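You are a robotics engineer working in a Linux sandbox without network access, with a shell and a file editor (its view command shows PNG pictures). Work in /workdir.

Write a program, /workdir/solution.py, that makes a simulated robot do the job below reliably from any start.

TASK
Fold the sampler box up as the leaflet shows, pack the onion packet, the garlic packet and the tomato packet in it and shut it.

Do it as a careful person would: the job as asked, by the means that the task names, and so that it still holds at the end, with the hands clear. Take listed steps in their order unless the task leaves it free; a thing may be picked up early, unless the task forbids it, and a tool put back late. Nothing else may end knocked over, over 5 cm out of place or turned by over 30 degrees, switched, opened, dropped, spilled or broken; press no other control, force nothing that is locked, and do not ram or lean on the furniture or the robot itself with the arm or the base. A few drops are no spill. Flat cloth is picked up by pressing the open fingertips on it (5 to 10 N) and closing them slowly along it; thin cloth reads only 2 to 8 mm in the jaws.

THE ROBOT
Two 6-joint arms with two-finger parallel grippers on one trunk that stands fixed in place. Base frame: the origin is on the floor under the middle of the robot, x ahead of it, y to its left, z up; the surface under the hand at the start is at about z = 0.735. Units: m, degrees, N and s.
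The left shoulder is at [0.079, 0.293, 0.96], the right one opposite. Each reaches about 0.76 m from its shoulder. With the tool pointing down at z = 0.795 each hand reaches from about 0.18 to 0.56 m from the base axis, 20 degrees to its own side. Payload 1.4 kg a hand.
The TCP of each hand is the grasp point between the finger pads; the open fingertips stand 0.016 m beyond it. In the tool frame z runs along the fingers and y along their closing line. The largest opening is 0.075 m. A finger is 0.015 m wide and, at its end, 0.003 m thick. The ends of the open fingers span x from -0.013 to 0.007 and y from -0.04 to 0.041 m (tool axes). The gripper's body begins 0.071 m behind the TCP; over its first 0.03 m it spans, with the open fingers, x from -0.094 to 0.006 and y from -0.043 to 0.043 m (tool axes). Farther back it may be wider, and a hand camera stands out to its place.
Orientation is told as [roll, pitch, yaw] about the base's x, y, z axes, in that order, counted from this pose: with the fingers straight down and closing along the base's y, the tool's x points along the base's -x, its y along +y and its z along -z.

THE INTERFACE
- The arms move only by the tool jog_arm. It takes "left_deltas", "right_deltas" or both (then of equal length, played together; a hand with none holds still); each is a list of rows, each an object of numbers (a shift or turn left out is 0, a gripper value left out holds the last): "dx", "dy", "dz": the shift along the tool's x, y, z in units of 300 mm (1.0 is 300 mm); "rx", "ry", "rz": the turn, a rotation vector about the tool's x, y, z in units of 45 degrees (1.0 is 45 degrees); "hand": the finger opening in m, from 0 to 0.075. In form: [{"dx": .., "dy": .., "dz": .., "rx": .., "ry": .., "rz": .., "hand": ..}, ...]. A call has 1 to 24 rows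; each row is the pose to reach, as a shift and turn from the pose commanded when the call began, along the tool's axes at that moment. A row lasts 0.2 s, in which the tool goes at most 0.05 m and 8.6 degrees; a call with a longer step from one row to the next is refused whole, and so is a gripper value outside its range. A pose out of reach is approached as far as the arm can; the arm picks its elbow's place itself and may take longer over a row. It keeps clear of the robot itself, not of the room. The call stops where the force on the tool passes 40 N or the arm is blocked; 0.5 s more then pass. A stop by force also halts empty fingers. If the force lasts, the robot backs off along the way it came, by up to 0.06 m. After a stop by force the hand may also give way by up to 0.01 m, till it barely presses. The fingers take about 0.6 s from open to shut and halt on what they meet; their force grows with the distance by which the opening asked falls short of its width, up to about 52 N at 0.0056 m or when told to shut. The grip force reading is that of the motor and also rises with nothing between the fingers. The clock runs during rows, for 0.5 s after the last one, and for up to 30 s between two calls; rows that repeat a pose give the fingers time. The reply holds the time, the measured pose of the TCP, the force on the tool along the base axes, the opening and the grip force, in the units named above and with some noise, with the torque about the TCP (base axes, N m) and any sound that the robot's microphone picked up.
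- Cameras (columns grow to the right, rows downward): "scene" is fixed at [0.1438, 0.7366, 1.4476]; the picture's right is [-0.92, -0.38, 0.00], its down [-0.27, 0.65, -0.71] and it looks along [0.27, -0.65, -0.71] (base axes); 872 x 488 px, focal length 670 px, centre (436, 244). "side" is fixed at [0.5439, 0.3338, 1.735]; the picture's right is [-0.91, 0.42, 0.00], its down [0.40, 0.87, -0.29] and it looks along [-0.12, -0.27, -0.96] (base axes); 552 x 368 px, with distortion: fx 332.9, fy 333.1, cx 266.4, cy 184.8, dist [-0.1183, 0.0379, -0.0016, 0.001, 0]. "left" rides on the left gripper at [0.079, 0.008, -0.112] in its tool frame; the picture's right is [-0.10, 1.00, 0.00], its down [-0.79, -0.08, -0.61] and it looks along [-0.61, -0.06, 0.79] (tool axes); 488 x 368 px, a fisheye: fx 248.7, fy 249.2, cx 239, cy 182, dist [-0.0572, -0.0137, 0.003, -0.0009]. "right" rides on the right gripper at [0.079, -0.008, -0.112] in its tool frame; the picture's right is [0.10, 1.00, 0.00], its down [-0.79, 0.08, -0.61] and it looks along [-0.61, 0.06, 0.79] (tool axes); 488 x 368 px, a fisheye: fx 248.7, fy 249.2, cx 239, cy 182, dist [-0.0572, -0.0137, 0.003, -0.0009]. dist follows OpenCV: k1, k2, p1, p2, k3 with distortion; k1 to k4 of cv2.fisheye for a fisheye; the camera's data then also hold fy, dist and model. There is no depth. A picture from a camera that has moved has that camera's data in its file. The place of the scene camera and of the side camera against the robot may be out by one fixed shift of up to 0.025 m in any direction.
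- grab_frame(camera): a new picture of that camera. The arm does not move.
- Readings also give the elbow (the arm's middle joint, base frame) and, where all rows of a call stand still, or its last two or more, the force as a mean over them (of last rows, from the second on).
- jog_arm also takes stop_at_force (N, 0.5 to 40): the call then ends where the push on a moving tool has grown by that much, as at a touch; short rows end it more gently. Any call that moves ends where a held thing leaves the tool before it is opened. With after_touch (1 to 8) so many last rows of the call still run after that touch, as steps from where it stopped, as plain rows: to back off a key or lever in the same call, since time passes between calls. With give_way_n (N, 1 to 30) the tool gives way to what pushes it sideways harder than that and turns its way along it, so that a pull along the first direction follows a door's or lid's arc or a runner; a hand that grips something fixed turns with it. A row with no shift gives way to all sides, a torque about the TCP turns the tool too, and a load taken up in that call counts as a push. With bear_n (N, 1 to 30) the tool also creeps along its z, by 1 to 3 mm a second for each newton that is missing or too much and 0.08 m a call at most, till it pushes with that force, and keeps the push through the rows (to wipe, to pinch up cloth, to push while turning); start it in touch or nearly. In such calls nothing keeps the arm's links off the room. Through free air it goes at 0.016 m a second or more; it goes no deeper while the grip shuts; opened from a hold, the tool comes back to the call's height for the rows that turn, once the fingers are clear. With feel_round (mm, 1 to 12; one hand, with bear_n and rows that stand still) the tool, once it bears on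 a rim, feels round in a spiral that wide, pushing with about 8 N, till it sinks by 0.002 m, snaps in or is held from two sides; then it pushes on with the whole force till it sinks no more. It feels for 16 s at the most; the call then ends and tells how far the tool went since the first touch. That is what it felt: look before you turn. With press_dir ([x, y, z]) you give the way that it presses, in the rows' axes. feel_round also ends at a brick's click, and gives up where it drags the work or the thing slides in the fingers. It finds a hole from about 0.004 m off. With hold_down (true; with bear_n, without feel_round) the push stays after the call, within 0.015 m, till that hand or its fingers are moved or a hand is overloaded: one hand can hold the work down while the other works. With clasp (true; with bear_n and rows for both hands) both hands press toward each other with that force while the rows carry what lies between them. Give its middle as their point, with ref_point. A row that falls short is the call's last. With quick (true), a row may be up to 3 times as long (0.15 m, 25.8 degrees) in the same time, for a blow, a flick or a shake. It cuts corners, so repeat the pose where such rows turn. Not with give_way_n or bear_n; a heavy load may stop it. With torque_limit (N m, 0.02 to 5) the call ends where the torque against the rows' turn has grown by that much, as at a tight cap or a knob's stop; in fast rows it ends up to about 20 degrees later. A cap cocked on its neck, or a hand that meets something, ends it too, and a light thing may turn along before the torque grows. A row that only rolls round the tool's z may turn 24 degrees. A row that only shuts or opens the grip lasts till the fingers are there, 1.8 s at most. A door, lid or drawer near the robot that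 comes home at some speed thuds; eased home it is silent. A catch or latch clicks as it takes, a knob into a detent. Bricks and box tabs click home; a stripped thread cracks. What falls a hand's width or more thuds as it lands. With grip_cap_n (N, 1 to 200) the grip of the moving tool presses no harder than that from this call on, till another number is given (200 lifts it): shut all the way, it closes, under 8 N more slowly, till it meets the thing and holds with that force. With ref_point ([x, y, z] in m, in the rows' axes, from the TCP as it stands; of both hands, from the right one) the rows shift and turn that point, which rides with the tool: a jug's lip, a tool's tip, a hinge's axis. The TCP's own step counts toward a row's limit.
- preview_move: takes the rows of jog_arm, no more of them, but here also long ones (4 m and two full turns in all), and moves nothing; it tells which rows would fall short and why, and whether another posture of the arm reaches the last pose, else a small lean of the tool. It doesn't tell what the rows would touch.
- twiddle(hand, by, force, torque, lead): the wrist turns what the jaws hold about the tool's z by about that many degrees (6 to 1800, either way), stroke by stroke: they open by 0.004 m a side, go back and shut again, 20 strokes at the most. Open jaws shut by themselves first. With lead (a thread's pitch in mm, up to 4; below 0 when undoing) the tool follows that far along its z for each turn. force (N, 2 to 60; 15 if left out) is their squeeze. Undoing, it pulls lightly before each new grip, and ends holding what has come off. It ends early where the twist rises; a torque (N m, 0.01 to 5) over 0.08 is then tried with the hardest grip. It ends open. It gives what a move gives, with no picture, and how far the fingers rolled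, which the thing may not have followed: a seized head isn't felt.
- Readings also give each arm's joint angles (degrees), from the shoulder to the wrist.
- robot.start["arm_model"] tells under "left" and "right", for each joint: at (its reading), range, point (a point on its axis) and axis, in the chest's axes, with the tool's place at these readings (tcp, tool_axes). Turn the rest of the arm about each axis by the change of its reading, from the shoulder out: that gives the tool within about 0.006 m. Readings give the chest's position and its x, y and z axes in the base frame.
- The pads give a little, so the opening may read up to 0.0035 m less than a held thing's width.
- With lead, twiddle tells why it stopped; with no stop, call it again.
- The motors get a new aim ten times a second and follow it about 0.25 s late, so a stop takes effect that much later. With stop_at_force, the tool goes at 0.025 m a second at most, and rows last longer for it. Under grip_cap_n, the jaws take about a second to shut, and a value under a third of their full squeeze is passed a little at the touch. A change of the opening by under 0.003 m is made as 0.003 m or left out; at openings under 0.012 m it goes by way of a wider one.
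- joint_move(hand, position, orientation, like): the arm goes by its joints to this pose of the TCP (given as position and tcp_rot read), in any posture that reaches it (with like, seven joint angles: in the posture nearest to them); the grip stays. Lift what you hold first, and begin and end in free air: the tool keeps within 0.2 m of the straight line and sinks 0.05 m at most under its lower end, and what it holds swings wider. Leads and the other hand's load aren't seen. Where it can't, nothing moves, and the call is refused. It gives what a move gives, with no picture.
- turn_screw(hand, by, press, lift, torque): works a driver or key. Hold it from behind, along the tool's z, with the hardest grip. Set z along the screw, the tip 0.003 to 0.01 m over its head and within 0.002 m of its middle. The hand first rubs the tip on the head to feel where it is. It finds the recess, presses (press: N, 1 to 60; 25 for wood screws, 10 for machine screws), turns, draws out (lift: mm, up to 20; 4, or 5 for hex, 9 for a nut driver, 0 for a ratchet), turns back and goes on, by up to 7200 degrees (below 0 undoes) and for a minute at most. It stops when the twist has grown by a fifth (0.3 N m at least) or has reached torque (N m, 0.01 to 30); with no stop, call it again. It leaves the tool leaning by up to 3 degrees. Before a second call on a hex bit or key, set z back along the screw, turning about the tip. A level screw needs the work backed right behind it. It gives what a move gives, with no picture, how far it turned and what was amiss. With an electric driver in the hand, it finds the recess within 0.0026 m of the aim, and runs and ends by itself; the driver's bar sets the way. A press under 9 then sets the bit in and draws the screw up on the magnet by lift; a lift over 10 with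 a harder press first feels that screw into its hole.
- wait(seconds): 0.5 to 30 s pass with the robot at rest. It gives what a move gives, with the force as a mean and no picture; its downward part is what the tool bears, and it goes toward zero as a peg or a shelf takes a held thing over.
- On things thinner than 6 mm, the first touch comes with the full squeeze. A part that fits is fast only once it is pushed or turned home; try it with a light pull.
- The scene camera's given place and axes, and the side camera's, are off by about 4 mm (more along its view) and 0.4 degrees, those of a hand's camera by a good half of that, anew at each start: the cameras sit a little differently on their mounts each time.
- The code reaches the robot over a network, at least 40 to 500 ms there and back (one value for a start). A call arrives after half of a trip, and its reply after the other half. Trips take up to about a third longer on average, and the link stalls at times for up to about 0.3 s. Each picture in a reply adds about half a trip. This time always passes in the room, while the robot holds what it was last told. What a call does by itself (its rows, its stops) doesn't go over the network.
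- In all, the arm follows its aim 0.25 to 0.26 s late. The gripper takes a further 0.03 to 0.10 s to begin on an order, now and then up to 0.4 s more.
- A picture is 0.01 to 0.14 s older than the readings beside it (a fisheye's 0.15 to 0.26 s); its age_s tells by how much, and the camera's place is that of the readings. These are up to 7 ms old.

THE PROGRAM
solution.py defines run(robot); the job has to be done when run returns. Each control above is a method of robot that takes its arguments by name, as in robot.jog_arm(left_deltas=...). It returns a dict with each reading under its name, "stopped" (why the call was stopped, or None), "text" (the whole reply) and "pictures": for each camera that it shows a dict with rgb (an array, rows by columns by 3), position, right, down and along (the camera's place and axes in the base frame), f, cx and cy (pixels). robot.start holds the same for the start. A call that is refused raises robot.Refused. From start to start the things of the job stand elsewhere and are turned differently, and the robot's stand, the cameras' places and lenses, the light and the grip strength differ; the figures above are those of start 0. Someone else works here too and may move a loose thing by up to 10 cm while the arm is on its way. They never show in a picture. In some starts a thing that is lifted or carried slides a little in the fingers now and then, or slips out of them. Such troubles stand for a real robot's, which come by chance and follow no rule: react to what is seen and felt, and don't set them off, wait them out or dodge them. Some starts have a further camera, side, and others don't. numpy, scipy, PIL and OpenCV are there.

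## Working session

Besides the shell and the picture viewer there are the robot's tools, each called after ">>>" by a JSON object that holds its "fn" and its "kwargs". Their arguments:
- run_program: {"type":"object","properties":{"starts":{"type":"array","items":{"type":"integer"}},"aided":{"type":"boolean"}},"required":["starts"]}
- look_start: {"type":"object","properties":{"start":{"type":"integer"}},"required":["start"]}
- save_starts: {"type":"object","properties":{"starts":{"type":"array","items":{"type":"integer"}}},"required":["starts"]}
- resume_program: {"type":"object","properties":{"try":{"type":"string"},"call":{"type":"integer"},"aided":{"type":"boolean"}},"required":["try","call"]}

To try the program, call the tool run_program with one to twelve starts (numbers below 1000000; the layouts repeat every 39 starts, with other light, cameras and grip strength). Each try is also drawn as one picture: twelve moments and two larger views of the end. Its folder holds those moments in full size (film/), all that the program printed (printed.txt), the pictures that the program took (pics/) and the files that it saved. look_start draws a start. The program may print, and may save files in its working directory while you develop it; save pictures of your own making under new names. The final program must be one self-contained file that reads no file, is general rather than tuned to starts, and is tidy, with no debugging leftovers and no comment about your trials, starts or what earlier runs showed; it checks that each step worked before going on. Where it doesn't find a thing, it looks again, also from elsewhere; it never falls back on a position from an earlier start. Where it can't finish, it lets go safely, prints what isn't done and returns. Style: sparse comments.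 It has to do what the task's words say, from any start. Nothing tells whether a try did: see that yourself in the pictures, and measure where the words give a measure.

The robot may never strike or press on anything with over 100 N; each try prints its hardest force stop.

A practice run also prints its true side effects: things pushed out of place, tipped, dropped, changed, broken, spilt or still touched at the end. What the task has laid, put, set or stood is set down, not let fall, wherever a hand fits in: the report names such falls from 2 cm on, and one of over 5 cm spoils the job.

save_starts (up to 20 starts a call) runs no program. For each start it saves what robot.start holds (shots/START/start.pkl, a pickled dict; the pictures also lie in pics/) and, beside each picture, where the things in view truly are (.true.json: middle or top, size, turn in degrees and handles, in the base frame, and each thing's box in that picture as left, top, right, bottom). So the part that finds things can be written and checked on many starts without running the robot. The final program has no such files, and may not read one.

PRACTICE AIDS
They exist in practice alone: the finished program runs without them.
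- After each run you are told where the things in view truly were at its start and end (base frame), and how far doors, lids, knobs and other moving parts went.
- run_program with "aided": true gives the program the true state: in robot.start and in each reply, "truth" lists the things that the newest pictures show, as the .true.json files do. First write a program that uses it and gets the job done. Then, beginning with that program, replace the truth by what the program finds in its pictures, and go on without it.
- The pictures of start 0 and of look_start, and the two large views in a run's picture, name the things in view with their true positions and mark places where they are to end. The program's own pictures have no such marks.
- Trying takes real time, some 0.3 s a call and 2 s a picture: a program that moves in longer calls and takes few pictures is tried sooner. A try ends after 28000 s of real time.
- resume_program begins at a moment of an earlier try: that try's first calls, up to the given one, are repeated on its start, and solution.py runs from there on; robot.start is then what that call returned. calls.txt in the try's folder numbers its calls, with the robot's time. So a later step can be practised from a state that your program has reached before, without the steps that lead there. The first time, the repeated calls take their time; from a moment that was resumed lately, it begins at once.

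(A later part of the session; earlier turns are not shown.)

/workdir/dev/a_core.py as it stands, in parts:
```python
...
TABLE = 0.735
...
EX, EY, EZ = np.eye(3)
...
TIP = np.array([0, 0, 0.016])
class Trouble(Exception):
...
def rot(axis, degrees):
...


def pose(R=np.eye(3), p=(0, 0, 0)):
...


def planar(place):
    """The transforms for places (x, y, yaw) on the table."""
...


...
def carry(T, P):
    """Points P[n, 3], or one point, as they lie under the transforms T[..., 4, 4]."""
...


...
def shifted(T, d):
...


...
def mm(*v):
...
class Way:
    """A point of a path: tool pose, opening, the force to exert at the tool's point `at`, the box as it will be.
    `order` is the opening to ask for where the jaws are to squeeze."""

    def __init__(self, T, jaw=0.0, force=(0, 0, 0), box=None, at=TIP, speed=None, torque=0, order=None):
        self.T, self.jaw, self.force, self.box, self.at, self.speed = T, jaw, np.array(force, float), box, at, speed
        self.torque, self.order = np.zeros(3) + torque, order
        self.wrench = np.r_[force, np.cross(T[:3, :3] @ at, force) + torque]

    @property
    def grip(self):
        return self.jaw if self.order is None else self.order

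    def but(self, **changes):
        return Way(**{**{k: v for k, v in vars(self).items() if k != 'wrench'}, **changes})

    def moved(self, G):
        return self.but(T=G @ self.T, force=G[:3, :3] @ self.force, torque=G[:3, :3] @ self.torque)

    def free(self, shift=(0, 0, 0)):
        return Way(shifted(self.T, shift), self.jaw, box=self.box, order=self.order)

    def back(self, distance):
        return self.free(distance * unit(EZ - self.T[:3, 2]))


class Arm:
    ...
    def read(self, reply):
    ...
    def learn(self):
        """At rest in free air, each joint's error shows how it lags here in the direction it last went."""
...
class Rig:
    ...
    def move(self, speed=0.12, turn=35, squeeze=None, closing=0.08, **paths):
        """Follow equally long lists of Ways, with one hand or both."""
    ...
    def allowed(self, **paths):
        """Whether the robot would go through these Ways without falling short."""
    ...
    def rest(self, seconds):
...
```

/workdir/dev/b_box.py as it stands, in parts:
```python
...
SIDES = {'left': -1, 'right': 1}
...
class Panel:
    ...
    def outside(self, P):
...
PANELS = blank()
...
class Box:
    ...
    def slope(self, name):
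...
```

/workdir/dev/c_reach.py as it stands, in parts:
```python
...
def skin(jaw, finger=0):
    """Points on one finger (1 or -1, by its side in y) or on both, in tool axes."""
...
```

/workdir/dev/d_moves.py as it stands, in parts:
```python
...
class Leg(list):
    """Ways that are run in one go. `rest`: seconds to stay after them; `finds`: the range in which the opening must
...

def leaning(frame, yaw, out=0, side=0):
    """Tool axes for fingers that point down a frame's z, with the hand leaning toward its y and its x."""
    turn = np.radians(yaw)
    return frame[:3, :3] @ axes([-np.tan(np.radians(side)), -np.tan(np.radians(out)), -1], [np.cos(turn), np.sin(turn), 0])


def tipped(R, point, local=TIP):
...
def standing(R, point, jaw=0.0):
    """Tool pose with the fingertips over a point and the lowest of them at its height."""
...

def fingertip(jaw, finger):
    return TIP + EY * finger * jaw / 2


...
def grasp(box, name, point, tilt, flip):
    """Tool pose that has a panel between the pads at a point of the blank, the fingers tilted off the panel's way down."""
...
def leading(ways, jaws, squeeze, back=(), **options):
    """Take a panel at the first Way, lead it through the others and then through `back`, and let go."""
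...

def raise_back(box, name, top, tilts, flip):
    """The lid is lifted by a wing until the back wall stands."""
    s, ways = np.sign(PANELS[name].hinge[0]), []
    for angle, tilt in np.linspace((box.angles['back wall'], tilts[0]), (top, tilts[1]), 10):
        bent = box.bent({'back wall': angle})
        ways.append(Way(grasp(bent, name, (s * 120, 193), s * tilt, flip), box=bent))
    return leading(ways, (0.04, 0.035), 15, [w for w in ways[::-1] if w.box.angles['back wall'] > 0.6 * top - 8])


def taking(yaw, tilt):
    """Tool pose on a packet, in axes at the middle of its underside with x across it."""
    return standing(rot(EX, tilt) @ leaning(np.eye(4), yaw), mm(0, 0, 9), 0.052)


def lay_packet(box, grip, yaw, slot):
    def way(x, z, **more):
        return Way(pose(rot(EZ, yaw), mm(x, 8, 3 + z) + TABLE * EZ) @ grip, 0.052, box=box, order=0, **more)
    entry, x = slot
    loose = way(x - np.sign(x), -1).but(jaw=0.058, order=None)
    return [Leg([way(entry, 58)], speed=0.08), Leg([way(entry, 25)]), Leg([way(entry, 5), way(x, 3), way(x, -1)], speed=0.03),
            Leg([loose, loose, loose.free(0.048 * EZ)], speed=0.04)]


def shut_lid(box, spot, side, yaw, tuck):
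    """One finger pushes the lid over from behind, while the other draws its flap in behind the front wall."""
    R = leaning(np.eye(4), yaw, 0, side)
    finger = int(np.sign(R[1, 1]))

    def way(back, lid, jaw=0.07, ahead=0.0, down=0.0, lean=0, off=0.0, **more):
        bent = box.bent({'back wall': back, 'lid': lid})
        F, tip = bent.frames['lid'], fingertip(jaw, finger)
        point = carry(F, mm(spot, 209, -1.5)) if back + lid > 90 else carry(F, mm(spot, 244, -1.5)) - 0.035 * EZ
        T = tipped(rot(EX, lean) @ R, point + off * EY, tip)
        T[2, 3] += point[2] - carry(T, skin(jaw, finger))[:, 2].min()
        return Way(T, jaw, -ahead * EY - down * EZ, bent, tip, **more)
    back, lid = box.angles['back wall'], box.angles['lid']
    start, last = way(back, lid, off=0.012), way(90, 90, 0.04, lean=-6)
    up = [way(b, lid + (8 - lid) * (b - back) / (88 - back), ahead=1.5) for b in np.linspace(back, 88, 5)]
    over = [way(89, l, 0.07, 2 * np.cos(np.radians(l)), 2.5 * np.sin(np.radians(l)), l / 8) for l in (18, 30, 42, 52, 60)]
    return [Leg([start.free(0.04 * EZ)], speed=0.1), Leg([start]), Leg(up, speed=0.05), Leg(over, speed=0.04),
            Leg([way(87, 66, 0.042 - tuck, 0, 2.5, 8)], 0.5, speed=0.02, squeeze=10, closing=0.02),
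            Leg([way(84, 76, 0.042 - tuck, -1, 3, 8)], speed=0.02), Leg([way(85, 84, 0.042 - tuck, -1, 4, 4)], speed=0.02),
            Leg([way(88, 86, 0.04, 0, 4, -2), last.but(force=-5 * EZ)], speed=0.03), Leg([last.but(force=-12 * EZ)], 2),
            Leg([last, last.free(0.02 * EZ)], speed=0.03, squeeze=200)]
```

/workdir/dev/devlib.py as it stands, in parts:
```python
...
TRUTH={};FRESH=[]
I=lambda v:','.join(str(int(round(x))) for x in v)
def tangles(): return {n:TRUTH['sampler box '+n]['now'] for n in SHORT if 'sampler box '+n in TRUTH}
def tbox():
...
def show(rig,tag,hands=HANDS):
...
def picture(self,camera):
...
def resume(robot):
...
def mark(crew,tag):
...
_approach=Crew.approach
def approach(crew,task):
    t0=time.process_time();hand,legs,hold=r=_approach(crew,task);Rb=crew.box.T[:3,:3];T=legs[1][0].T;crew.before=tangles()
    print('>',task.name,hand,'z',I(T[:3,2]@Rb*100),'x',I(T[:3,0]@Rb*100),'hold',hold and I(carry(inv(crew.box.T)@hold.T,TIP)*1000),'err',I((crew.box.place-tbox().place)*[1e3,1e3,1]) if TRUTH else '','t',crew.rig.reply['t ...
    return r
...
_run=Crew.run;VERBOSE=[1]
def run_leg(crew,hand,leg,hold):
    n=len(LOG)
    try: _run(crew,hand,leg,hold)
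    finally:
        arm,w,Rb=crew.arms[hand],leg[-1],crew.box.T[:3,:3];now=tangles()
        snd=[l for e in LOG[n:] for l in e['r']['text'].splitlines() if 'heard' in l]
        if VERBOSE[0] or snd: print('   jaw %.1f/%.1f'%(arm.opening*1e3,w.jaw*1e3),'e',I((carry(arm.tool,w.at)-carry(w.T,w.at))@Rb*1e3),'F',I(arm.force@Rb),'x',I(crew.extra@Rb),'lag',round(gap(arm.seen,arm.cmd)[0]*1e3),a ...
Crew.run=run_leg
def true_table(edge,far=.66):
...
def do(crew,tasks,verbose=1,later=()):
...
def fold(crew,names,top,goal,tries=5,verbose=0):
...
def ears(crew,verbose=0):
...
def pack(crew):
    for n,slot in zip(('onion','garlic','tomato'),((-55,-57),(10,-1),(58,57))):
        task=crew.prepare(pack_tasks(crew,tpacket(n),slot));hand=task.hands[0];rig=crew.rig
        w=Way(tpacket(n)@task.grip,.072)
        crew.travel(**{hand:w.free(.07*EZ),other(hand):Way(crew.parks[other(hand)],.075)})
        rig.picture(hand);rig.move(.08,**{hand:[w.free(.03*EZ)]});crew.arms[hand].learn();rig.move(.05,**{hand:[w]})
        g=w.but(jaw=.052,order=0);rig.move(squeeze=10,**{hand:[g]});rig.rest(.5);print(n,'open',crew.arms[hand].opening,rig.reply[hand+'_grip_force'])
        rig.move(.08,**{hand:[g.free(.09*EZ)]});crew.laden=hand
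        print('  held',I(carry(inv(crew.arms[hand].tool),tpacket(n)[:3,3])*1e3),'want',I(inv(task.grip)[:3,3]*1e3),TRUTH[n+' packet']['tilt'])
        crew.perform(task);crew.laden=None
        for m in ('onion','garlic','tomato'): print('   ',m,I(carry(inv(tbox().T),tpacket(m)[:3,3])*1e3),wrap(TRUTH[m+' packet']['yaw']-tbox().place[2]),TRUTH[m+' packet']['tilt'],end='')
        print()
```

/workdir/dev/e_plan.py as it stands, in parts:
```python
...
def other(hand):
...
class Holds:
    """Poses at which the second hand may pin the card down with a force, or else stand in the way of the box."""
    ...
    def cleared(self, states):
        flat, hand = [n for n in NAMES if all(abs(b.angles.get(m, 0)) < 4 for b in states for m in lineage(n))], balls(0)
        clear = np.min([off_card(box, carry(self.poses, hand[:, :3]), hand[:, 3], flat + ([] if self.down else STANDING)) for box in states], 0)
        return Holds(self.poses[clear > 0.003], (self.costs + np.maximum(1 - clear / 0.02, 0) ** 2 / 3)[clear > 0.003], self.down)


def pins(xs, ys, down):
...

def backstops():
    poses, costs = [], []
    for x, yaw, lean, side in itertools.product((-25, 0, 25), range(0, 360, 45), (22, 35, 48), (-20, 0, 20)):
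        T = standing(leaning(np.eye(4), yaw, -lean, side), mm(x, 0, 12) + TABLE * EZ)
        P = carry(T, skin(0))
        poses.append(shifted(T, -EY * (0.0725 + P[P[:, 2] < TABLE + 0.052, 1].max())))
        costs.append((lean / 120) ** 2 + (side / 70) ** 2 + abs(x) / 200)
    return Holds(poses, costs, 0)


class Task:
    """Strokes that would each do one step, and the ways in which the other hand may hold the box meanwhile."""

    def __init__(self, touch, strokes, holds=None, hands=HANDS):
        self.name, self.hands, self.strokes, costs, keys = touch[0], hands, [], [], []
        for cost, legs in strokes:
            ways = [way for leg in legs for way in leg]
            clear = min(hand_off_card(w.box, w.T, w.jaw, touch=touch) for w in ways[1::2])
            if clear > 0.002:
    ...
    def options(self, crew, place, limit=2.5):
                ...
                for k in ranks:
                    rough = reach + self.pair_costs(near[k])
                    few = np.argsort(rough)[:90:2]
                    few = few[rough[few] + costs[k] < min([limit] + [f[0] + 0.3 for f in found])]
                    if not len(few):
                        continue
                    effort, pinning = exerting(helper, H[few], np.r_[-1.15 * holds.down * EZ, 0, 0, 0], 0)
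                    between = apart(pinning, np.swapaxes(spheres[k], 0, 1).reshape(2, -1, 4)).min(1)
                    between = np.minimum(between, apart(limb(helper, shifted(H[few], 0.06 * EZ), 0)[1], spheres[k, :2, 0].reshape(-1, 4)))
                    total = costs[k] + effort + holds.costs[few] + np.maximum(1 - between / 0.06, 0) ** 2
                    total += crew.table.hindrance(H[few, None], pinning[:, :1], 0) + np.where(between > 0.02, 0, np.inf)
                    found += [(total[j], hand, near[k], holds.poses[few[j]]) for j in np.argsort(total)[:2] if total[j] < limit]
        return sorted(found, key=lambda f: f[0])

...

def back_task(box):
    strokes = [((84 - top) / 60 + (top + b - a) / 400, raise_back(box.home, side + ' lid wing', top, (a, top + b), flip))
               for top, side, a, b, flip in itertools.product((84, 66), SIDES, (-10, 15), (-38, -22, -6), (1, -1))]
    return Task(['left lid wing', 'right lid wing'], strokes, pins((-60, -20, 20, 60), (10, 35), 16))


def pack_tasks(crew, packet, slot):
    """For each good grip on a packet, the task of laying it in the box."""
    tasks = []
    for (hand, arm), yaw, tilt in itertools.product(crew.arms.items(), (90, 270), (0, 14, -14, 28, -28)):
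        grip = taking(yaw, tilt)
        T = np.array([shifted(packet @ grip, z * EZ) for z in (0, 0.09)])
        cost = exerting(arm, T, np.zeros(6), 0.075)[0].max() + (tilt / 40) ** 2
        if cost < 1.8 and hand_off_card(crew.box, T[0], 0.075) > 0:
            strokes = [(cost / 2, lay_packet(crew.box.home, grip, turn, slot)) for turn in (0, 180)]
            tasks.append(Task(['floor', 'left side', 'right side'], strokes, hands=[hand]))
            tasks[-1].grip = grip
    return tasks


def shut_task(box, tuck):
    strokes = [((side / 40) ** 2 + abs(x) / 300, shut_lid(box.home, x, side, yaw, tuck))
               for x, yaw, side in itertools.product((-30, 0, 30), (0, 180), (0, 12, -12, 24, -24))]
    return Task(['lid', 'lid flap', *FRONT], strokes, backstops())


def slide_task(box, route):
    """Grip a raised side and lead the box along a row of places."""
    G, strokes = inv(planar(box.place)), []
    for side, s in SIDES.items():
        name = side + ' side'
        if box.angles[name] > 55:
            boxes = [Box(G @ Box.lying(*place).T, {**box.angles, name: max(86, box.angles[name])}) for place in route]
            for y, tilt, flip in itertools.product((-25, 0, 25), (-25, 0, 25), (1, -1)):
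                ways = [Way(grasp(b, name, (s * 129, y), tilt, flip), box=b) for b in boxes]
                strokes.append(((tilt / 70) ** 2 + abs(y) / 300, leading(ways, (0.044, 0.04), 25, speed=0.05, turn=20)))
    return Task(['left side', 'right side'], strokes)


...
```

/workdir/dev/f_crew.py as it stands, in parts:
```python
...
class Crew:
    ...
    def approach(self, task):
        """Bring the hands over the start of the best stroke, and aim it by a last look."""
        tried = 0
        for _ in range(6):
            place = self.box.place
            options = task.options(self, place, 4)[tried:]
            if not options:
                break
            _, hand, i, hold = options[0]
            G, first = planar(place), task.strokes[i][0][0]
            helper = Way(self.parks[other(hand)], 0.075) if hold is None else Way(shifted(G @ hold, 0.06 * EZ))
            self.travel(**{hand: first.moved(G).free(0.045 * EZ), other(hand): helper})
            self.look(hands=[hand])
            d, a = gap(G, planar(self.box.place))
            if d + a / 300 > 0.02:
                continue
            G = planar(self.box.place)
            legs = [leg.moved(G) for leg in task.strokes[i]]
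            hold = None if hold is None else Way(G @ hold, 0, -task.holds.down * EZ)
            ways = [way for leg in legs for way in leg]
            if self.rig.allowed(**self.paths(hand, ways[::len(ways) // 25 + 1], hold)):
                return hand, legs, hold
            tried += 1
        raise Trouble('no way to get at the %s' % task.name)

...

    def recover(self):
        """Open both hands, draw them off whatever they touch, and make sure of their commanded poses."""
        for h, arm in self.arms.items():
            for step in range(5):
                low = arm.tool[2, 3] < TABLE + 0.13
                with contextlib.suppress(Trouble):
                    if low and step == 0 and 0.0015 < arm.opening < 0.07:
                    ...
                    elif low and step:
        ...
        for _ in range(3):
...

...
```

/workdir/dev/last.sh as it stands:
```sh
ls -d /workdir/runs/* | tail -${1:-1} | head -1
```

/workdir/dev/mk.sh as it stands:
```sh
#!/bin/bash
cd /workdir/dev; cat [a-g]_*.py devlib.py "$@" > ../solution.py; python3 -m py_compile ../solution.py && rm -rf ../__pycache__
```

```bash
cd /workdir/dev; cp ../runs/052_start11/state_ears.py s11_bears.py; grep -n " 947.2 s" ../runs/052_start11/calls.txt
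python3 - <<'E'
s=open('d_moves.py').read()
a=s.index('def raise_back');b=s.index('def taking')
open('old/raise_back.py','w').write(s[a:b])
s=s[:a]+'''def raise_back(box, R, spot):
    """Closed fingertips bear on the lid's flap near its crease, and carry it round until the back wall stands."""
    tips = (skin(0)[skin(0)[:, 2] > 0.012] - TIP) @ R.T

    def way(back, lid, push=0.0, off=0.0, **more):
        bent = box.bent({'back wall': back, 'lid': lid})
        F, L = bent.frames['lid flap'], bent.frames['lid']
        point = carry(F, mm(spot, 254, -1.5 - off)) - tips[(tips @ F[:3, 2]).argmax()]
        return Way(tipped(R, point), 0, push * (0.3 * L[:3, 2] - L[:3, 1]), bent, **more)
    back, lid = box.angles['back wall'], box.angles['lid']
    start, end = way(back, lid, off=12), way(42, lid + 3, off=14)
    up = [way(b, lid + 6, 4) for b in np.linspace(back + 2, 90, 9)]
    return [Leg([start.free(0.045 * EZ)], speed=0.1), Leg([start]), Leg([way(back, lid, 1, speed=0.02), way(back, lid, 4.5)]),
            Leg(up[:3], speed=0.04), Leg(up[3:6], speed=0.05), Leg(up[6:] + [way(90, lid + 12, 4)], 1.5, speed=0.05),
            Leg([way(b, lid + 5, 2) for b in (78, 66, 54, 44)] + [end, end.free(0.03 * EZ)])]


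'''+s[b:]
a=s.index('def taking');b=s.index('def shut_lid')
s=s[:a]+'''def taking(yaw, tilt):
    """Tool pose on a packet, in axes at the middle of its underside with x across it."""
    return standing(rot(EX, tilt) @ leaning(np.eye(4), yaw), mm(0, 0, 10), 0.052)


def lay_packet(box, grip, yaw, slot):
    """The outer packets go down on the floor; the middle one as far as the fingers can follow it between them."""
    def way(x, z):
        return Way(pose(rot(EZ, yaw), mm(x, 8, 3 + z) + TABLE * EZ) @ grip, 0.052, box=box, order=0)
    entry, depth = 0.85 * slot, -2 if abs(slot) > 30 else 5
    loose = way(slot, depth + 2).but(jaw=0.056, order=None)
    return [Leg([way(entry, 58)], speed=0.08), Leg([way(entry, 25)]), Leg([way(slot, 14), way(slot, depth)], speed=0.03),
            Leg([loose, loose, loose.free(0.048 * EZ)], speed=0.04)]


'''+s[b:]
open('d_moves.py','w').write(s)
s=open('e_plan.py').read()
a=s.index('def back_task');b=s.index('def pack_tasks')
s=s[:a]+'''def back_task(box):
    strokes = [(((lean - 14) / 40) ** 2 + (side / 40) ** 2 + abs(x) / 300, raise_back(box.home, leaning(np.eye(4), yaw, lean, side), x))
               for x, yaw, lean, side in itertools.product((-30, 0, 30), (0, 180, 225, 270, 315), (12, 24), (0, 15, -15))]
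    return Task(['lid flap', 'lid'], strokes, pins((-55, -20, 20, 55), (-15, 10, 35), 16))


'''+s[b:]
open('e_plan.py','w').write(s)
s=open('devlib.py').read()
s=s.replace("zip(('onion','garlic','tomato'),((-55,-57),(10,-1),(58,57)))","zip(('onion','tomato','garlic'),(-57,57,0))")
open('devlib.py','w').write(s)
E
cat > x5.py <<'E'
def main(robot):
    crew=resume(robot);crew.rig.picture('scene');crew.table=true_table(.217);crew.box=crew.box.bent(tangles())
    for k in range(2):
        if crew.box.slope('lid')<36: do(crew,[back_task(crew.box)])
    mark(crew,'back')
    pack(crew);crew.rig.picture('scene')
    mark(crew,'pack')
    if crew.box.slope('lid')<36: return
    do(crew,[shut_task(crew.box,.007)])
    crew.recover()
    crew.rig.rest(3);crew.rig.picture('scene');crew.rig.rest(1);show(crew.rig,'end',[])
    crew.rig.rest(20);show(crew.rig,'end',[])
E
./mk.sh x5.py s11_bears.py
```

```text
528:528 947.2 s jog_arm
```

>>> {"fn": "resume_program", "kwargs": {"try": "052_start11", "call": 528, "aided": true}}

```text
start 11: the program ran to its end; ended at 1093 s after 83 calls; force stops 0; side effects: none; picture: runs/057_start11/film.png
truly, at the start (base frame, m): sampler box middle [0.375, 0.141, 0.736], turned -5.0 degrees; onion packet middle [0.541, -0.25, 0.751], turned 141.0 degrees; sampler box inside top [0.375, 0.142, 0.738], turned -5.0 degrees; garlic packet middle [0.47, -0.198, 0.751], turned 144.0 degrees; tomato packet middle [0.398, -0.147, 0.751], turned 147.0 degrees; sampler box front wall middle [0.367, 0.048, 0.736], turned to -0.0 degrees (shut 90.0, open 0.0); sampler box left side middle [0.255, 0.151, 0.736], turned to 0.0 degrees (shut 90.0, open 0.0); sampler box left front ear middle [0.247, 0.056, 0.736], turned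 to -0.0 degrees (shut 90.0, open 0.0); sampler box wall top middle [0.365, 0.021, 0.736], turned to -0.0 degrees (shut 90.0, open 0.0); sampler box inner wall middle [0.362, -0.005, 0.736], turned to 0.0 degrees (shut 90.0, open 0.0); sampler box back wall middle [0.382, 0.233, 0.736], turned to -0.0 degrees (shut 90.0, open 0.0); sampler box left back ear middle [0.263, 0.242, 0.736], turned to 0.0 degrees (shut 90.0, open 0.0); sampler box right side middle [0.494, 0.131, 0.736], turned to 0.0 degrees (shut 90.0, open 0.0); sampler box right front ear middle [0.486, 0.036, 0.736], turned to -0.0 degrees (shut 90.0, open 0.0); sampler box right back ear middle [0.502, 0.223, 0.736], turned to 0.0 degrees (shut 90.0, open 0.0); sampler box lid middle [0.39, 0.32, 0.736], turned to -0.0 degrees (shut 90.0, open 0.0)
truly, at the end (base frame, m): sampler box middle [0.371, 0.034, 0.736], turned -33.0 degrees; onion packet middle [0.327, 0.074, 0.748], turned 144.0 degrees; sampler box inside top [0.372, 0.035, 0.738], turned -33.0 degrees; garlic packet middle [0.374, 0.039, 0.748], turned 147.0 degrees; tomato packet middle [0.424, 0.013, 0.748], turned 147.0 degrees; sampler box wall top middle [0.335, -0.021, 0.784], turned to 89.8 degrees (shut 90.0, open 0.0); sampler box inner wall middle [0.337, -0.018, 0.76], turned to 89.3 degrees (shut 90.0, open 0.0); sampler box front wall middle [0.333, -0.024, 0.76], turned to 89.4 degrees (shut 90.0, open 0.0); sampler box left back ear middle [0.347, 0.127, 0.76], turned to 90.5 degrees (shut 90.0, open 0.0); sampler box right back ear middle [0.465, 0.052, 0.759], turned to 87.6 degrees (shut 90.0, open 0.0); sampler box right side middle [0.451, -0.018, 0.76], turned to 91.4 degrees (shut 90.0, open 0.0); sampler box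 left side middle [0.29, 0.087, 0.76], turned to 89.6 degrees (shut 90.0, open 0.0); sampler box back wall middle [0.421, 0.112, 0.737], turned to 0.0 degrees (shut 90.0, open 0.0); sampler box lid middle [0.469, 0.185, 0.737], turned to -0.0 degrees (shut 90.0, open 0.0); sampler box right lid wing middle [0.548, 0.138, 0.754], turned to 89.0 degrees (shut 90.0, open 0.0); sampler box left lid wing middle [0.392, 0.238, 0.754], turned to 85.6 degrees (shut 90.0, open 0.0)
truly, parts that move: sampler box front wall turns from 90 (shut) to 0 (open) degrees: -0 at the start, -0 to 89.4 on the way, 89.4 at the end; sampler box left side turns from 90 (shut) to 0 (open) degrees: 0 at the start, 0 to 89.7 on the way, 89.6 at the end; sampler box left front ear turns from 90 (shut) to 0 (open) degrees: -0 at the start, -0 to -0 on the way, -0 at the end; sampler box wall top turns from 90 (shut) to 0 (open) degrees: -0 at the start, -0 to 90 on the way, 89.8 at the end; sampler box inner wall turns from 90 (shut) to 0 (open) degrees: 0 at the start, 0 to 89.3 on the way, 89.3 at the end; sampler box back wall turns from 90 (shut) to 0 (open) degrees: -0 at the start, -0 to 0.1 on the way, 0 at the end; sampler box left back ear turns from 90 (shut) to 0 (open) degrees: 0 at the start, 0 to 160.4 on the way, 90.5 at the end; sampler box right side turns from 90 (shut) to 0 (open) degrees: 0 at the start, 0 to 91.6 on the way, 91.4 at the end
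```

```bash
cd /workdir/dev; cat $(./last.sh)/log.txt
```

```text
> lid flap left z 25,-20,-95 x -5,-98,19 hold -20,-15,5 err 5,5,0 t 961.6 cpu 0.2
   jaw 0.0/0.0 e -1,-1,-2 F -1,0,3 x 0,0,0 lag 12 
   jaw 0.0/0.0 e 0,-3,-1 F 2,8,-2 x 0,0,0 lag 28 P97
   jaw 0.0/0.0 e -11,-24,-6 F 4,5,-2 x 0,0,0 lag 10 
   jaw 0.0/0.0 e -10,-15,-10 F 6,5,0 x 0,0,0 lag 7 
   jaw 0.0/0.0 e -9,1,-15 F 6,2,0 x 0,0,0 lag 4 
   jaw 0.0/0.0 e 1,0,0 F 0,-1,-4 x 0,0,0 lag 14 
  = LS90 RS92 LB90 RB88 RF90? F89 T90 I89 LW86 RW89? P94 | 370,35,736,-33,0
> lid flap left z 25,-20,-95 x -5,-98,19 hold -20,-15,5 err 5,5,0 t 992.3 cpu 0.2
   jaw 0.0/0.0 e -1,-1,1 F 0,-1,3 x 0,0,0 lag 10 
   jaw 0.0/0.0 e -2,-3,1 F 4,8,-3 x 0,0,0 lag 29 P99
   jaw 0.0/0.0 e -14,-26,-8 F 5,5,-3 x 0,0,0 lag 9 
   jaw 0.0/0.0 e -14,-18,-12 F 5,4,-1 x 0,0,0 lag 6 
   jaw 0.0/0.0 e -15,2,-18 F 5,2,0 x 0,0,0 lag 5 
   jaw 0.0/0.0 e 0,0,-3 F 0,1,-4 x 0,0,0 lag 16 
  = LS90 RS92 LB90 RB88 RF90? F89 T90 I89 LW86 RW89? P94 | 370,35,736,-33,0
mark back t 1019.8
onion open 0.0512 13.5
  held 2,2,26 want 3,0,27 0
> floor right z 0,24,-97 x 0,-97,-24 hold None err 3,1,0 t 1036.5 cpu 0.2
   jaw 51.2/52.0 e -1,0,1 F 0,0,2 x 0,0,0 lag 13 
   jaw 51.2/52.0 e -1,2,5 F 1,0,4 x 0,0,0 lag 18 
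   jaw 56.3/56.0 e 1,0,-3 F 0,1,-3 x 0,0,0 lag 17 
    onion -55,9,2 178.99999999996373 0    garlic 210,-142,5 177.99999999996373 0    tomato 123,-138,5 -179.00000000003627 0
tomato open 0.0515 5.9
  held 3,3,29 want 3,0,27 0
> floor right z 0,24,-97 x 0,-97,-24 hold None err 2,1,0 t 1060.3 cpu 0.2
   jaw 51.5/52.0 e 0,1,1 F 0,-1,2 x 0,0,0 lag 14 
   jaw 51.5/52.0 e 0,2,4 F -1,1,4 x 0,0,0 lag 17 
   jaw 56.5/56.0 e 0,-1,-5 F -1,-1,-3 x 0,0,0 lag 20 
    onion -55,10,2 178.99999999996373 0    garlic 209,-142,5 177.99999999996373 0    tomato 56,11,2 178.99999999996373 0
garlic open 0.051 12.7
  held 5,3,29 want 3,0,27 1
> floor right z 0,24,-97 x 0,-97,-24 hold None err 2,1,0 t 1084.2 cpu 0.2
   jaw 51.0/52.0 e -1,-1,1 F 0,0,3 x 0,0,0 lag 14 
   jaw 51.0/52.0 e -1,1,1 F 0,0,3 x 0,0,0 lag 15 
   jaw 56.0/56.0 e 0,0,-5 F 0,0,-3 x 0,0,0 lag 18 
    onion -59,10,2 176.99999999996373 0    garlic 0,6,2 179.99999999996373 0    tomato 56,11,2 179.99999999996373 0
mark pack t 1093.3
```

```bash
cd /workdir/dev; python3 - <<'E'
s=open('d_moves.py').read()
a=s.index('def raise_back');b=s.index('def taking')
s=s[:a]+'''def lift_lid(box, name, top, tilts, flip):
    """The lid is lifted by a wing, and the back wall with it."""
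    s, ways = np.sign(PANELS[name].hinge[0]), []
    for angle, tilt in np.linspace((box.angles['back wall'], tilts[0]), (top, tilts[1]), 10):
        bent = box.bent({'back wall': angle})
        ways.append(Way(grasp(bent, name, (s * 120, 193), s * tilt, flip), force=2 * bent.frames['lid'][:3, 2], box=bent))
    return leading(ways, (0.04, 0.035), 15, [w.free() for w in ways[::-1] if w.box.angles['back wall'] > 0.55 * top - 9])


def behind_lid(box, R, spot, back, lid, jaw=0.0, push=0.0, off=0.0):
    """The Way at which the rear finger bears on the lid from behind: on its far edge, and on its face once it leans over."""
    bent, finger = box.bent({'back wall': back, 'lid': lid}), int(np.sign(R[1, 1])) if jaw else 0
    F, tip, P = bent.frames['lid'], fingertip(jaw, finger), skin(jaw, finger) @ R.T
    point = carry(F, mm(spot, 209, -1.5)) if back + lid > 90 else carry(F, mm(spot, 244, -1.5)) - 0.035 * EZ
    T = tipped(R, point + off * EY, tip)
    T[2, 3] = max(point[2], TABLE + 0.01) - P[:, 2].min()
    if not jaw:
        T[1, 3] = point[1] + off - P[P[:, 2] < P[:, 2].min() + 0.035, 1].min()
    return Way(T, jaw, push * (F[:3, 2] if back + lid > 90 else -EY), bent, tip)


def push_back(box, R, spot):
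    """Closed fingers push the lid on until the back wall stands."""
    back, lid = box.angles['back wall'], box.angles['lid']
    start, end = behind_lid(box, R, spot, back, lid, off=0.012), behind_lid(box, R, spot, 42, 5, off=0.012)
    return [Leg([start.free(0.045 * EZ)], speed=0.1), Leg([start]),
            Leg([behind_lid(box, R, spot, b, l, push=2) for b, l in np.linspace((back, lid), (90, 16), 7)], 1.5, speed=0.05),
            Leg([behind_lid(box, R, spot, b, 8) for b in (80, 66, 52)] + [end, end.free(0.045 * EZ)])]


'''+s[b:]
a=s.index('def shut_lid')
s=s[:a]+'''def shut_lid(box, spot, side, yaw, tuck):
    """One finger pushes the lid over from behind, while the other draws its flap in behind the front wall."""
    def way(back, lid, jaw, push, lean, off=0.0):
        return behind_lid(box, rot(EX, lean) @ leaning(np.eye(4), yaw, 0, side), spot, back, lid, jaw, push, off)
    back, lid, narrow = box.angles['back wall'], box.angles['lid'], round(0.042 - tuck, 4)
    start, last = way(back, lid, 0.07, 0, 0, 0.012), way(90, 90, 0.04, 0, -6)
    up = [way(b, l, 0.07, 1.5, 0) for b, l in np.linspace((back, lid), (88, max(lid, 8)), 4)]
    over = [way(89, l, 0.07, 2.5, l / 8) for l in np.linspace(max(lid, 8), 60, 6)[1:]]
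    return [Leg([start.free(0.05 * EZ)], speed=0.1), Leg([start]), Leg(up, speed=0.05), Leg(over, speed=0.04),
            Leg([way(87, 66, narrow, 2.5, 8)], 0.5, speed=0.02, squeeze=10, closing=0.02),
            Leg([way(84, 76, narrow, 3, 8)], speed=0.02), Leg([way(85, 84, narrow, 4, 4)], speed=0.02),
            Leg([way(88, 86, 0.04, 4, -2), last.but(force=-5 * EZ)], speed=0.03), Leg([last.but(force=-12 * EZ)], 2),
            Leg([last, last.free(0.02 * EZ)], speed=0.03, squeeze=200)]
'''
open('d_moves.py','w').write(s)
s=open('e_plan.py').read()
a=s.index('def back_task');b=s.index('def pack_tasks')
s=s[:a]+'''def back_task(box):
    holds = pins((-55, -20, 20, 55), (-15, 10, 35), 16)
    if box.slope('lid') > 12:
        return Task(['lid', 'lid flap'], [((lean / 50) ** 2 + (side / 40) ** 2 + abs(x) / 300, push_back(box.home, leaning(np.eye(4), yaw, lean, side), x))
                                          for x, yaw, lean, side in itertools.product((-30, 0, 30), (0, 180, 225, 270, 315), (5, 20), (0, 15, -15))], holds)
    strokes = [((75 - top) / 100 + (top + b - a) / 400, lift_lid(box.home, side + ' lid wing', top, (a, top + b), flip))
               for top, side, a, b, flip in itertools.product((75, 54), SIDES, (-25, -5, 15), (-45, -30, -15), (1, -1)) if top + b > a]
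    return Task(['left lid wing', 'right lid wing'], strokes, holds)


'''+s[b:]
open('e_plan.py','w').write(s)
E
sed -i 's/range(2):/range(3):/' x5.py; ./mk.sh x5.py s11_bears.py
```

```text
(no output)
```

>>> {"fn": "resume_program", "kwargs": {"try": "052_start11", "call": 528, "aided": true}}

```text
start 11: the program ran to its end; ended at 1191 s after 127 calls; force stops 0; side effects: none; picture: runs/058_start11/film.png
truly, at the start (base frame, m): sampler box middle [0.375, 0.141, 0.736], turned -5.0 degrees; onion packet middle [0.541, -0.25, 0.751], turned 141.0 degrees; sampler box inside top [0.375, 0.142, 0.738], turned -5.0 degrees; garlic packet middle [0.47, -0.198, 0.751], turned 144.0 degrees; tomato packet middle [0.398, -0.147, 0.751], turned 147.0 degrees; sampler box front wall middle [0.367, 0.048, 0.736], turned to -0.0 degrees (shut 90.0, open 0.0); sampler box left side middle [0.255, 0.151, 0.736], turned to 0.0 degrees (shut 90.0, open 0.0); sampler box left front ear middle [0.247, 0.056, 0.736], turned to -0.0 degrees (shut 90.0, open 0.0); sampler box wall top middle [0.365, 0.021, 0.736], turned to -0.0 degrees (shut 90.0, open 0.0); sampler box inner wall middle [0.362, -0.005, 0.736], turned to 0.0 degrees (shut 90.0, open 0.0); sampler box back wall middle [0.382, 0.233, 0.736], turned to -0.0 degrees (shut 90.0, open 0.0); sampler box left back ear middle [0.263, 0.242, 0.736], turned to 0.0 degrees (shut 90.0, open 0.0); sampler box right side middle [0.494, 0.131, 0.736], turned to 0.0 degrees (shut 90.0, open 0.0); sampler box right front ear middle [0.486, 0.036, 0.736], turned to -0.0 degrees (shut 90.0, open 0.0); sampler box right back ear middle [0.502, 0.223, 0.736], turned to 0.0 degrees (shut 90.0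, open 0.0); sampler box lid middle [0.39, 0.32, 0.736], turned to -0.0 degrees (shut 90.0, open 0.0)
truly, at the end (base frame, m): sampler box middle [0.346, 0.077, 0.736], turned -5.0 degrees; onion packet middle [0.3, 0.088, 0.748], turned 176.0 degrees; sampler box inside top [0.346, 0.078, 0.738], turned -5.0 degrees; garlic packet middle [0.352, 0.087, 0.748], turned 176.0 degrees; tomato packet middle [0.405, 0.08, 0.748], turned 176.0 degrees; sampler box left back ear middle [0.282, 0.149, 0.76], turned to 89.1 degrees (shut 90.0, open 0.0); sampler box lid middle [0.348, 0.097, 0.816], turned to 65.9 degrees (shut 90.0, open 0.0); sampler box back wall middle [0.353, 0.148, 0.76], turned to 83.0 degrees (shut 90.0, open 0.0); sampler box left lid wing middle [0.254, 0.094, 0.803], turned to 87.4 degrees (shut 90.0, open 0.0); sampler box right back ear middle [0.421, 0.136, 0.759], turned to 89.3 degrees (shut 90.0, open 0.0); packet tray middle [0.469, -0.199, 0.74], turned 55.0 degrees; sampler box left side middle [0.25, 0.086, 0.76], turned to 89.6 degrees (shut 90.0, open 0.0); sampler box lid flap middle [0.342, 0.033, 0.832], turned to 93.6 degrees (shut 90.0, open 0.0); sampler box right lid wing middle [0.439, 0.076, 0.803], turned to 89.5 degrees (shut 90.0, open 0.0); sampler box right side middle [0.442, 0.068, 0.76], turned to 91.4 degrees (shut 90.0, open 0.0); sampler box wall top middle [0.34, 0.011, 0.784], turned to 89.8 degrees (shut 90.0, open 0.0)
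truly, parts that move: sampler box front wall turns from 90 (shut) to 0 (open) degrees: -0 at the start, -0 to 89.4 on the way, 89.4 at the end; sampler box left side turns from 90 (shut) to 0 (open) degrees: 0 at the start, 0 to 89.7 on the way, 89.6 at the end; sampler box left front ear turns from 90 (shut) to 0 (open) degrees: -0 at the start, -0 to 89.6 on the way, 89.6 at the end; sampler box wall top turns from 90 (shut) to 0 (open) degrees: -0 at the start, -0 to 89.9 on the way, 89.8 at the end; sampler box inner wall turns from 90 (shut) to 0 (open) degrees: 0 at the start, 0 to 89.4 on the way, 89.4 at the end; sampler box back wall turns from 90 (shut) to 0 (open) degrees: -0 at the start, -0 to 90.6 on the way, 83 at the end; sampler box left back ear turns from 90 (shut) to 0 (open) degrees: 0 at the start, 0 to 90.6 on the way, 89.1 at the end; sampler box right side turns from 90 (shut) to 0 (open) degrees: 0 at the start, 0 to 91.6 on the way, 91.4 at the end
```

```bash
cd /workdir/dev; cat $(./last.sh)/log.txt | grep -v "^   jaw 5[16]\|held\|open 0"
```

```text
> left lid wing left z 8,9,-99 x 1,-100,-9 hold 20,-15,4 err 2,3,0 t 963.1 cpu 0.4
   jaw 40.0/40.0 e 0,1,0 F -1,0,2 x 0,0,0 lag 9 
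   jaw 2.5/3.0 e 1,1,-2 F 0,1,3 x 0,0,0 lag 8 
   jaw 2.5/3.0 e 2,4,1 F -5,5,-1 x 0,0,0 lag 9 B51 L2
   jaw 2.5/3.0 e 1,1,2 F -5,-1,2 x 0,0,0 lag 9 B20 L8
   jaw 34.5/35.0 e 5,2,2 F -1,0,-3 x 0,0,0 lag 8 B19
  = LS90 RS92 LB90 RB88 F89 T90 I89 B19 LW85 RW89? P93 | 370,35,736,-33,0
> lid left z 26,-8,-96 x -2,-100,8 hold 20,-15,4 err 1,4,0 t 991.7 cpu 0.2
   jaw 0.0/0.0 e 0,0,-2 F 1,0,2 x 0,0,0 lag 9 
   jaw 0.0/0.0 e 3,-1,3 F 6,4,1 x 0,0,0 lag 8 RB90 B91 L16
   jaw 0.0/0.0 e 1,0,-4 F 0,-1,-4 x 0,0,0 lag 16 B43 L3
  = LS90 RS92 LB90 RB88 F89 T90 I89 B43 L3 LW85 RW89? P93 | 370,35,736,-33,0
mark back t 1014.3
> floor right z 0,24,-97 x 0,-97,-24 hold None err 3,2,0 t 1031.7 cpu 0.2
    onion -53,5,2 178.99999999996373 0    garlic 210,-142,5 177.99999999996373 0    tomato 123,-138,5 -179.00000000003627 0
> floor right z 0,24,-97 x 0,-97,-24 hold None err 2,0,0 t 1055.5 cpu 0.2
   jaw 55.5/56.0 e -1,0,-5 F 0,-1,-3 x 0,0,0 lag 19 
    onion -53,5,2 178.99999999996373 0    garlic 210,-142,5 177.99999999996373 0    tomato 55,7,2 179.99999999996373 0
> floor right z 0,24,-97 x 0,-97,-24 hold None err 3,1,0 t 1079.5 cpu 0.2
    onion -59,5,2 178.99999999996373 0    garlic -1,9,2 178.99999999996373 0    tomato 56,7,2 179.99999999996373 0
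mark pack t 1088.6
> left side left z 1,0,-100 x 0,100,0 hold None err 3,-2,0 t 1097.8 cpu 0.2
  slid 9 345,80,0 -> 348,78,-2
> lid left z 0,0,-100 x -100,0,0 hold -25,-76,15 err 3,4,1 t 1121.6 cpu 0.2
   jaw 70.5/70.0 e -1,0,0 F 0,-1,3 x 0,0,0 lag 9 
   jaw 70.5/70.0 e 5,-8,3 F -7,5,-1 x 0,0,0 lag 6 B88 L8
   jaw 70.5/70.0 e 5,-5,4 F -6,6,1 x 0,0,0 lag 12 RB90 B88? L58
   jaw 40.3/35.0 e 4,-9,-4 F 3,-3,2 x 0,0,0 lag 4 B88? L69 LW87 P117
   jaw 40.5/35.0 e 3,-5,3 F 2,-1,7 x 0,0,0 lag 20 B88? L75 LW87 P116
   jaw 42.0/35.0 e 4,-4,8 F 6,-6,8 x 0,0,0 lag 16 B88? L81 LW87 P110
   jaw 41.3/40.0 e 0,4,1 F 5,-3,7 x 0,0,0 lag 12 B89 L94 LW87?
   jaw 41.3/40.0 e -1,4,0 F 2,-2,12 x 0,0,0 lag 29 B89 L94 LW87?
   jaw 41.3/40.0 e 2,2,-3 F 1,-1,-3 x 0,0,0 lag 15 B89? L86 LW88
  = LS90 RS91 LB90? RB89 LF90 F89 T90 I89 B89? L70 LW87 RW90 P94 | 346,77,736,-5,0
end LS90 RS91 LB89 RB89 LF90? F89? T90 I89? B83 L66 LW87 RW90 P94 | 346,77,736,-5,0
end LS90 RS91 LB89 RB89 LF90? F89? T90 I89? B83 L66 LW87 RW90 P94 | 346,77,736,-5,0
```

```bash
cd /workdir/dev; python3 - <<'E'
s=open('a_core.py').read()
s=s.replace('''    `order` is the opening to ask for where the jaws are to squeeze."""''','''    `order` is the opening to ask for where the jaws are to squeeze; `aid` a (point, direction, force) for the other hand."""''')
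s=s.replace("torque=0, order=None):","torque=0, order=None, aid=None):").replace("self.torque, self.order = np.zeros(3) + torque, order","self.torque, self.order, self.aid = np.zeros(3) + torque, order, aid")
open('a_core.py','w').write(s)

s=open('d_moves.py').read()
s=s.replace('''    def moved(self, G):
        return Leg([way.moved(G) for way in self], self.rest, self.finds, self.firm, **self.options)
''','''''').replace("options\n\n\n\ndef leaning","options\n\n\ndef leaning")
s=s.replace('''def fingertip(''','''def touching(R, point, direction):
    """Tool pose at which closed fingertips, coming along a direction, meet a point."""
    tips = skin(0)[skin(0)[:, 2] > 0.01] @ R.T
    weights = np.exp(tips @ direction / 0.0005 - (tips @ direction).max() / 0.0005)
    return pose(R, point - weights @ tips / weights.sum())


def fingertip(''')
a=s.index('def behind_lid');b=s.index('def push_back')
s=s[:a]+'''def behind_lid(box, R, spot, back, lid, push=0.0, off=0.0, **more):
    """Closed fingers bear on the lid from behind: on its far edge, and farther down its face as it leans over."""
    bent = box.bent({'back wall': back, 'lid': lid})
    F, P = bent.frames['lid'], skin(0) @ R.T
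    if back + lid > 100:
        point = carry(F, mm(spot, np.interp(back + lid, [105, 145], [209, 190]), -1.5) - off * EZ)
        return Way(touching(R, point, F[:3, 2]), 0, push * F[:3, 2], bent, **more)
    edge = carry(F, mm(spot, 244, -1.5))
    T = standing(R, np.r_[edge[:2], max(edge[2] - 0.035, TABLE + 0.01)])
    T[1, 3] = edge[1] + off - P[P[:, 2] < P[:, 2].min() + 0.035, 1].min()
    return Way(T, 0, -push * EY, bent, **more)


'''+s[b:]
a=s.index('def shut_lid')
s=s[:a]+'''def shut_lid(box, R, spot, tuck):
    """One hand lays the lid over and presses it down. The other backs the box at first, and then tucks the flap in."""
    def way(back, lid, push, aid=None, flap=None, off=0, **more):
        if flap:
            F = box.bent({'back wall': back, 'lid': lid, 'lid flap': flap}).frames['lid flap']
            aid = (carry(F, mm(0, 267, -1.5 - off)), F[:3, 2], 0 if off else 0.1 * (min(flap, 100) - rest))
        elif aid:
            aid = (mm(0, *aid) + TABLE * EZ, EY, 0)
        return behind_lid(box, R, spot, back, lid, push, aid=aid, **more)
    back, lid, rest = (box.angles[n] for n in ('back wall', 'lid', 'lid flap'))
    start, away = behind_lid(box, R, spot, back, lid, off=0.014), (-105, 75)
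    over = [way(88, l, 2.5) for l in (10, 20, 30, 40) if l > lid]
    up = [way(b, l, 1.5) for b, l in np.linspace((back, lid), (88, max(lid, 2)), 4)]
    last = way(90, 90, 0, away)
    return [Leg([start.free(0.05 * EZ)], speed=0.1), Leg([start]), Leg(up + over, speed=0.05),
            Leg([way(88, 44, 2.5, (-100, 50)), way(88, 52, 3, (-105, 85)), way(88, 60, 3, (-100, 108))], firm=3, speed=0.05),
            Leg([way(88, 60, 3, flap=rest, off=12), way(88, 60, 3, flap=rest + 1)], speed=0.04),
            Leg([way(86, 62, 2.5, flap=f) for f in np.linspace(rest, tuck, 5)[1:]], 0.5, speed=0.03),
            Leg([way(86, l, 2.5, flap=tuck) for l in (68, 73, 78)], speed=0.02),
            Leg([way(86, 82, 4.5, (-58, 58)), way(87, 84, 6, (-75, 62)), way(87, 86, 6, away)], speed=0.03),
            Leg([way(88, 92, 8, away)], speed=0.03), Leg([way(90, 90, 16, away)], 2),
            Leg([last, last.but(T=shifted(last.T, 0.03 * EZ))], speed=0.03)]
'''
s=s.replace("behind_lid(box, R, spot, b, l, push=2)","behind_lid(box, R, spot, b, l, 2)")
open('d_moves.py','w').write(s)

s=open('e_plan.py').read()
s=s.replace("""        return Holds(self.poses[clear > 0.003], (self.costs + np.maximum(1 - clear / 0.02, 0) ** 2 / 3)[clear > 0.003], self.down)
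""","""        tips = carry(self.poses, TIP)
        keep = (clear > 0.003) & ((np.min([PANELS[n].outside(tips) for n in flat], 0) < -0.008) | (not self.down))
        return Holds(self.poses[keep], (self.costs + np.maximum(1 - clear / 0.02, 0) ** 2 / 3)[keep], self.down)

    def beside(self, hold, way):
        \"\"\"What the second hand does at a Way of the first.\"\"\"
        if way.aid is None:
            return Way(hold, 0, -self.down * EZ - way.force * [0.4, 0.4, 0])
        point, direction, force = way.aid
        return Way(touching(hold[:3, :3], point + EX * carry(hold, TIP)[0], direction), 0, force * direction)
""")
a=s.index('def backstops');b=s.index('class Task')
s=s[:a]+'''def backstops():
    poses, costs = [], []
    for x, yaw, lean, side in itertools.product((-25, 0, 25), range(0, 360, 45), (22, 35, 48), (-20, 0, 20)):
        T = touching(leaning(np.eye(4), yaw, -lean, side), mm(x, -72.5, 36) + TABLE * EZ, EY)
        if carry(T, skin(0))[:, 1].max() < -0.0705:
            poses.append(T)
            costs.append(((lean - 30) / 80) ** 2 + (side / 70) ** 2 + abs(x) / 200)
    return Holds(poses, costs, 0)


'''+s[b:]
s=s.replace("spheres[k, :2, 0].reshape(-1, 4)))","spheres[k, :2 if holds.down else None, 0].reshape(-1, 4)))")
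a=s.index('def shut_task');b=s.index('def slide_task')
s=s[:a]+'''def shut_task(box, tuck):
    strokes = [(((lean - 15) / 50) ** 2 + (side / 40) ** 2 + abs(x) / 300, shut_lid(box.home, leaning(np.eye(4), yaw, lean, side), x, tuck))
               for x, yaw, lean, side in itertools.product((-30, 0, 30), (0, 180, 225, 270, 315), (8, 24), (0, 15, -15))]
    return Task(['lid', 'lid flap'], strokes, backstops())


'''+s[b:]
open('e_plan.py','w').write(s)

s=open('f_crew.py').read()
a=s.index("            G = planar(self.box.place)\n            legs");b=s.index("    def recover")
s=s[:a]+'''            G, paths = planar(self.box.place), []
            for leg in task.strokes[i]:
                paths.append({hand: [way.moved(G) for way in leg]})
                if hold is not None:
                    paths[-1][other(hand)] = [task.holds.beside(hold, way).moved(G) for way in leg]
            whole = {h: [way for path in paths for way in path[h]] for h in paths[0]}
            if self.rig.allowed(**{h: ways[::len(ways) // 25 + 1] for h, ways in whole.items()}):
                return hand, task.strokes[i], paths
            tried += 1
        raise Trouble('no way to get at the %s' % task.name)

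    def perform(self, task):
        hand, legs, paths = self.approach(task)
        self.rig.move(**legs[0].options, **{h: [ways[0] if h == hand else ways[0].free(0.012 * EZ)] for h, ways in paths[0].items()})
        for h, (way,) in paths[0].items():
            self.arms[h].learn()
            if h != hand:
                self.rig.move(0.08, **{h: [way.but(force=0.2 * way.force, speed=0.015), way]})
        for leg, path in zip(legs[1:], paths[1:]):
            self.run(hand, leg, path)
        self.rig.move(0.12, **{h: [ways[-1].free(z * EZ) for z in ((0.015, 0.035) if h == hand else (0, 0.06))] for h, ways in paths[-1].items()})
        return hand

    def run(self, hand, leg, path):
        arm, last = self.arms[hand], path[hand][-1]
        self.extra = self.extra * (1 if leg.firm else 0)
        self.rig.move(**{'speed': 0.06, **leg.options, **path, hand: [w.but(force=w.force + self.extra) for w in path[hand]]})
        for _ in range(4 if leg.firm else 0):
            short = (carry(last.T, last.at) - carry(arm.tool, last.at))[2]
            if short > -0.003:
                break
            self.extra = np.clip(self.extra + 190 * short * EZ, -leg.firm, leg.firm)
            self.rig.move(0.04, **{hand: [last.but(force=last.force + self.extra)]})
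        if leg.rest:
            self.rig.rest(leg.rest)
        if leg.finds and not leg.finds[0] < arm.opening < leg.finds[1]:
            raise Trouble('the %s hand missed its grip' % hand)

'''+s[b:]
open('f_crew.py','w').write(s)

s=open('devlib.py').read()
s=s.replace("hand,legs,hold=r=_approach(crew,task);Rb=crew.box.T[:3,:3];T=legs[1][0].T;","hand,legs,paths=r=_approach(crew,task);Rb=crew.box.T[:3,:3];T=paths[1][hand][0].T;hold=paths[0].get(other(hand),[None])[0];")
s=s.replace("def run_leg(crew,hand,leg,hold):","def run_leg(crew,hand,leg,path):").replace("_run(crew,hand,leg,hold)","_run(crew,hand,leg,path)").replace("crew.arms[hand],leg[-1],","crew.arms[hand],path[hand][-1],")
s=s.replace("crew.before.get(k,0))>2}),*snd)","crew.before.get(k,0))>2}),*snd,*(['aid e',I((carry(crew.arms[other(hand)].tool,TIP)-carry(path[other(hand)][-1].T,TIP))@Rb*1e3),'box',I((tbox().T[:3,3]-crew.box.T[:3,3])@Rb*1e3),TRUTH['sampler box']['tilt']] if leg[-1].aid else []))")
open('devlib.py','w').write(s)
E
cat > x5.py <<'E'
def main(robot):
    crew=resume(robot);crew.rig.picture('scene');crew.table=true_table(.217);crew.box=crew.box.bent(tangles())
    fold(crew,['lid flap'],105,48,3)
    ears(crew)
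    for k in range(3):
        if crew.box.slope('lid')<36: do(crew,[back_task(crew.box)],0)
    mark(crew,'back')
    pack(crew);crew.rig.picture('scene')
    mark(crew,'pack')
    if crew.box.slope('lid')<36: return
    do(crew,[shut_task(crew.box,104)])
    crew.recover()
    crew.rig.rest(3);crew.rig.picture('scene');crew.rig.rest(1);show(crew.rig,'end',[])
    crew.rig.rest(20);show(crew.rig,'end',[])
E
./mk.sh x5.py s11_wings.py; python3 t9.py shut | head -20
```

```text
Traceback (most recent call last):
  File "/workdir/dev/t9.py", line 23, in <module>
    if __name__=='__main__': table(build(sys.argv[1:]))
                                   ~~~~~^^^^^^^^^^^^^^
  File "/workdir/dev/t9.py", line 11, in build
    T[w]={'LS':lambda:nip_task(B({}),'left side',160),'RS':lambda:nip_task(B({}),'right side',160),
         ~~~~~~~~~~~~~~~~~~~~~~~~~~~~~~~~~~~~~~~~~~~~~~~~~~~~~~~~~~~~~~~~~~~~~~~~~~~~~~~~~~~~~~~~~~
  File "/workdir/dev/t9.py", line 15, in <lambda>
    'back':lambda:back_task(B(P)),'shut':lambda:shut_task(B({**P,'back wall':46}))}[w]()
                                                ~~~~~~~~~^^^^^^^^^^^^^^^^^^^^^^^^^
TypeError: shut_task() missing 1 required positional argument: 'tuck'
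```

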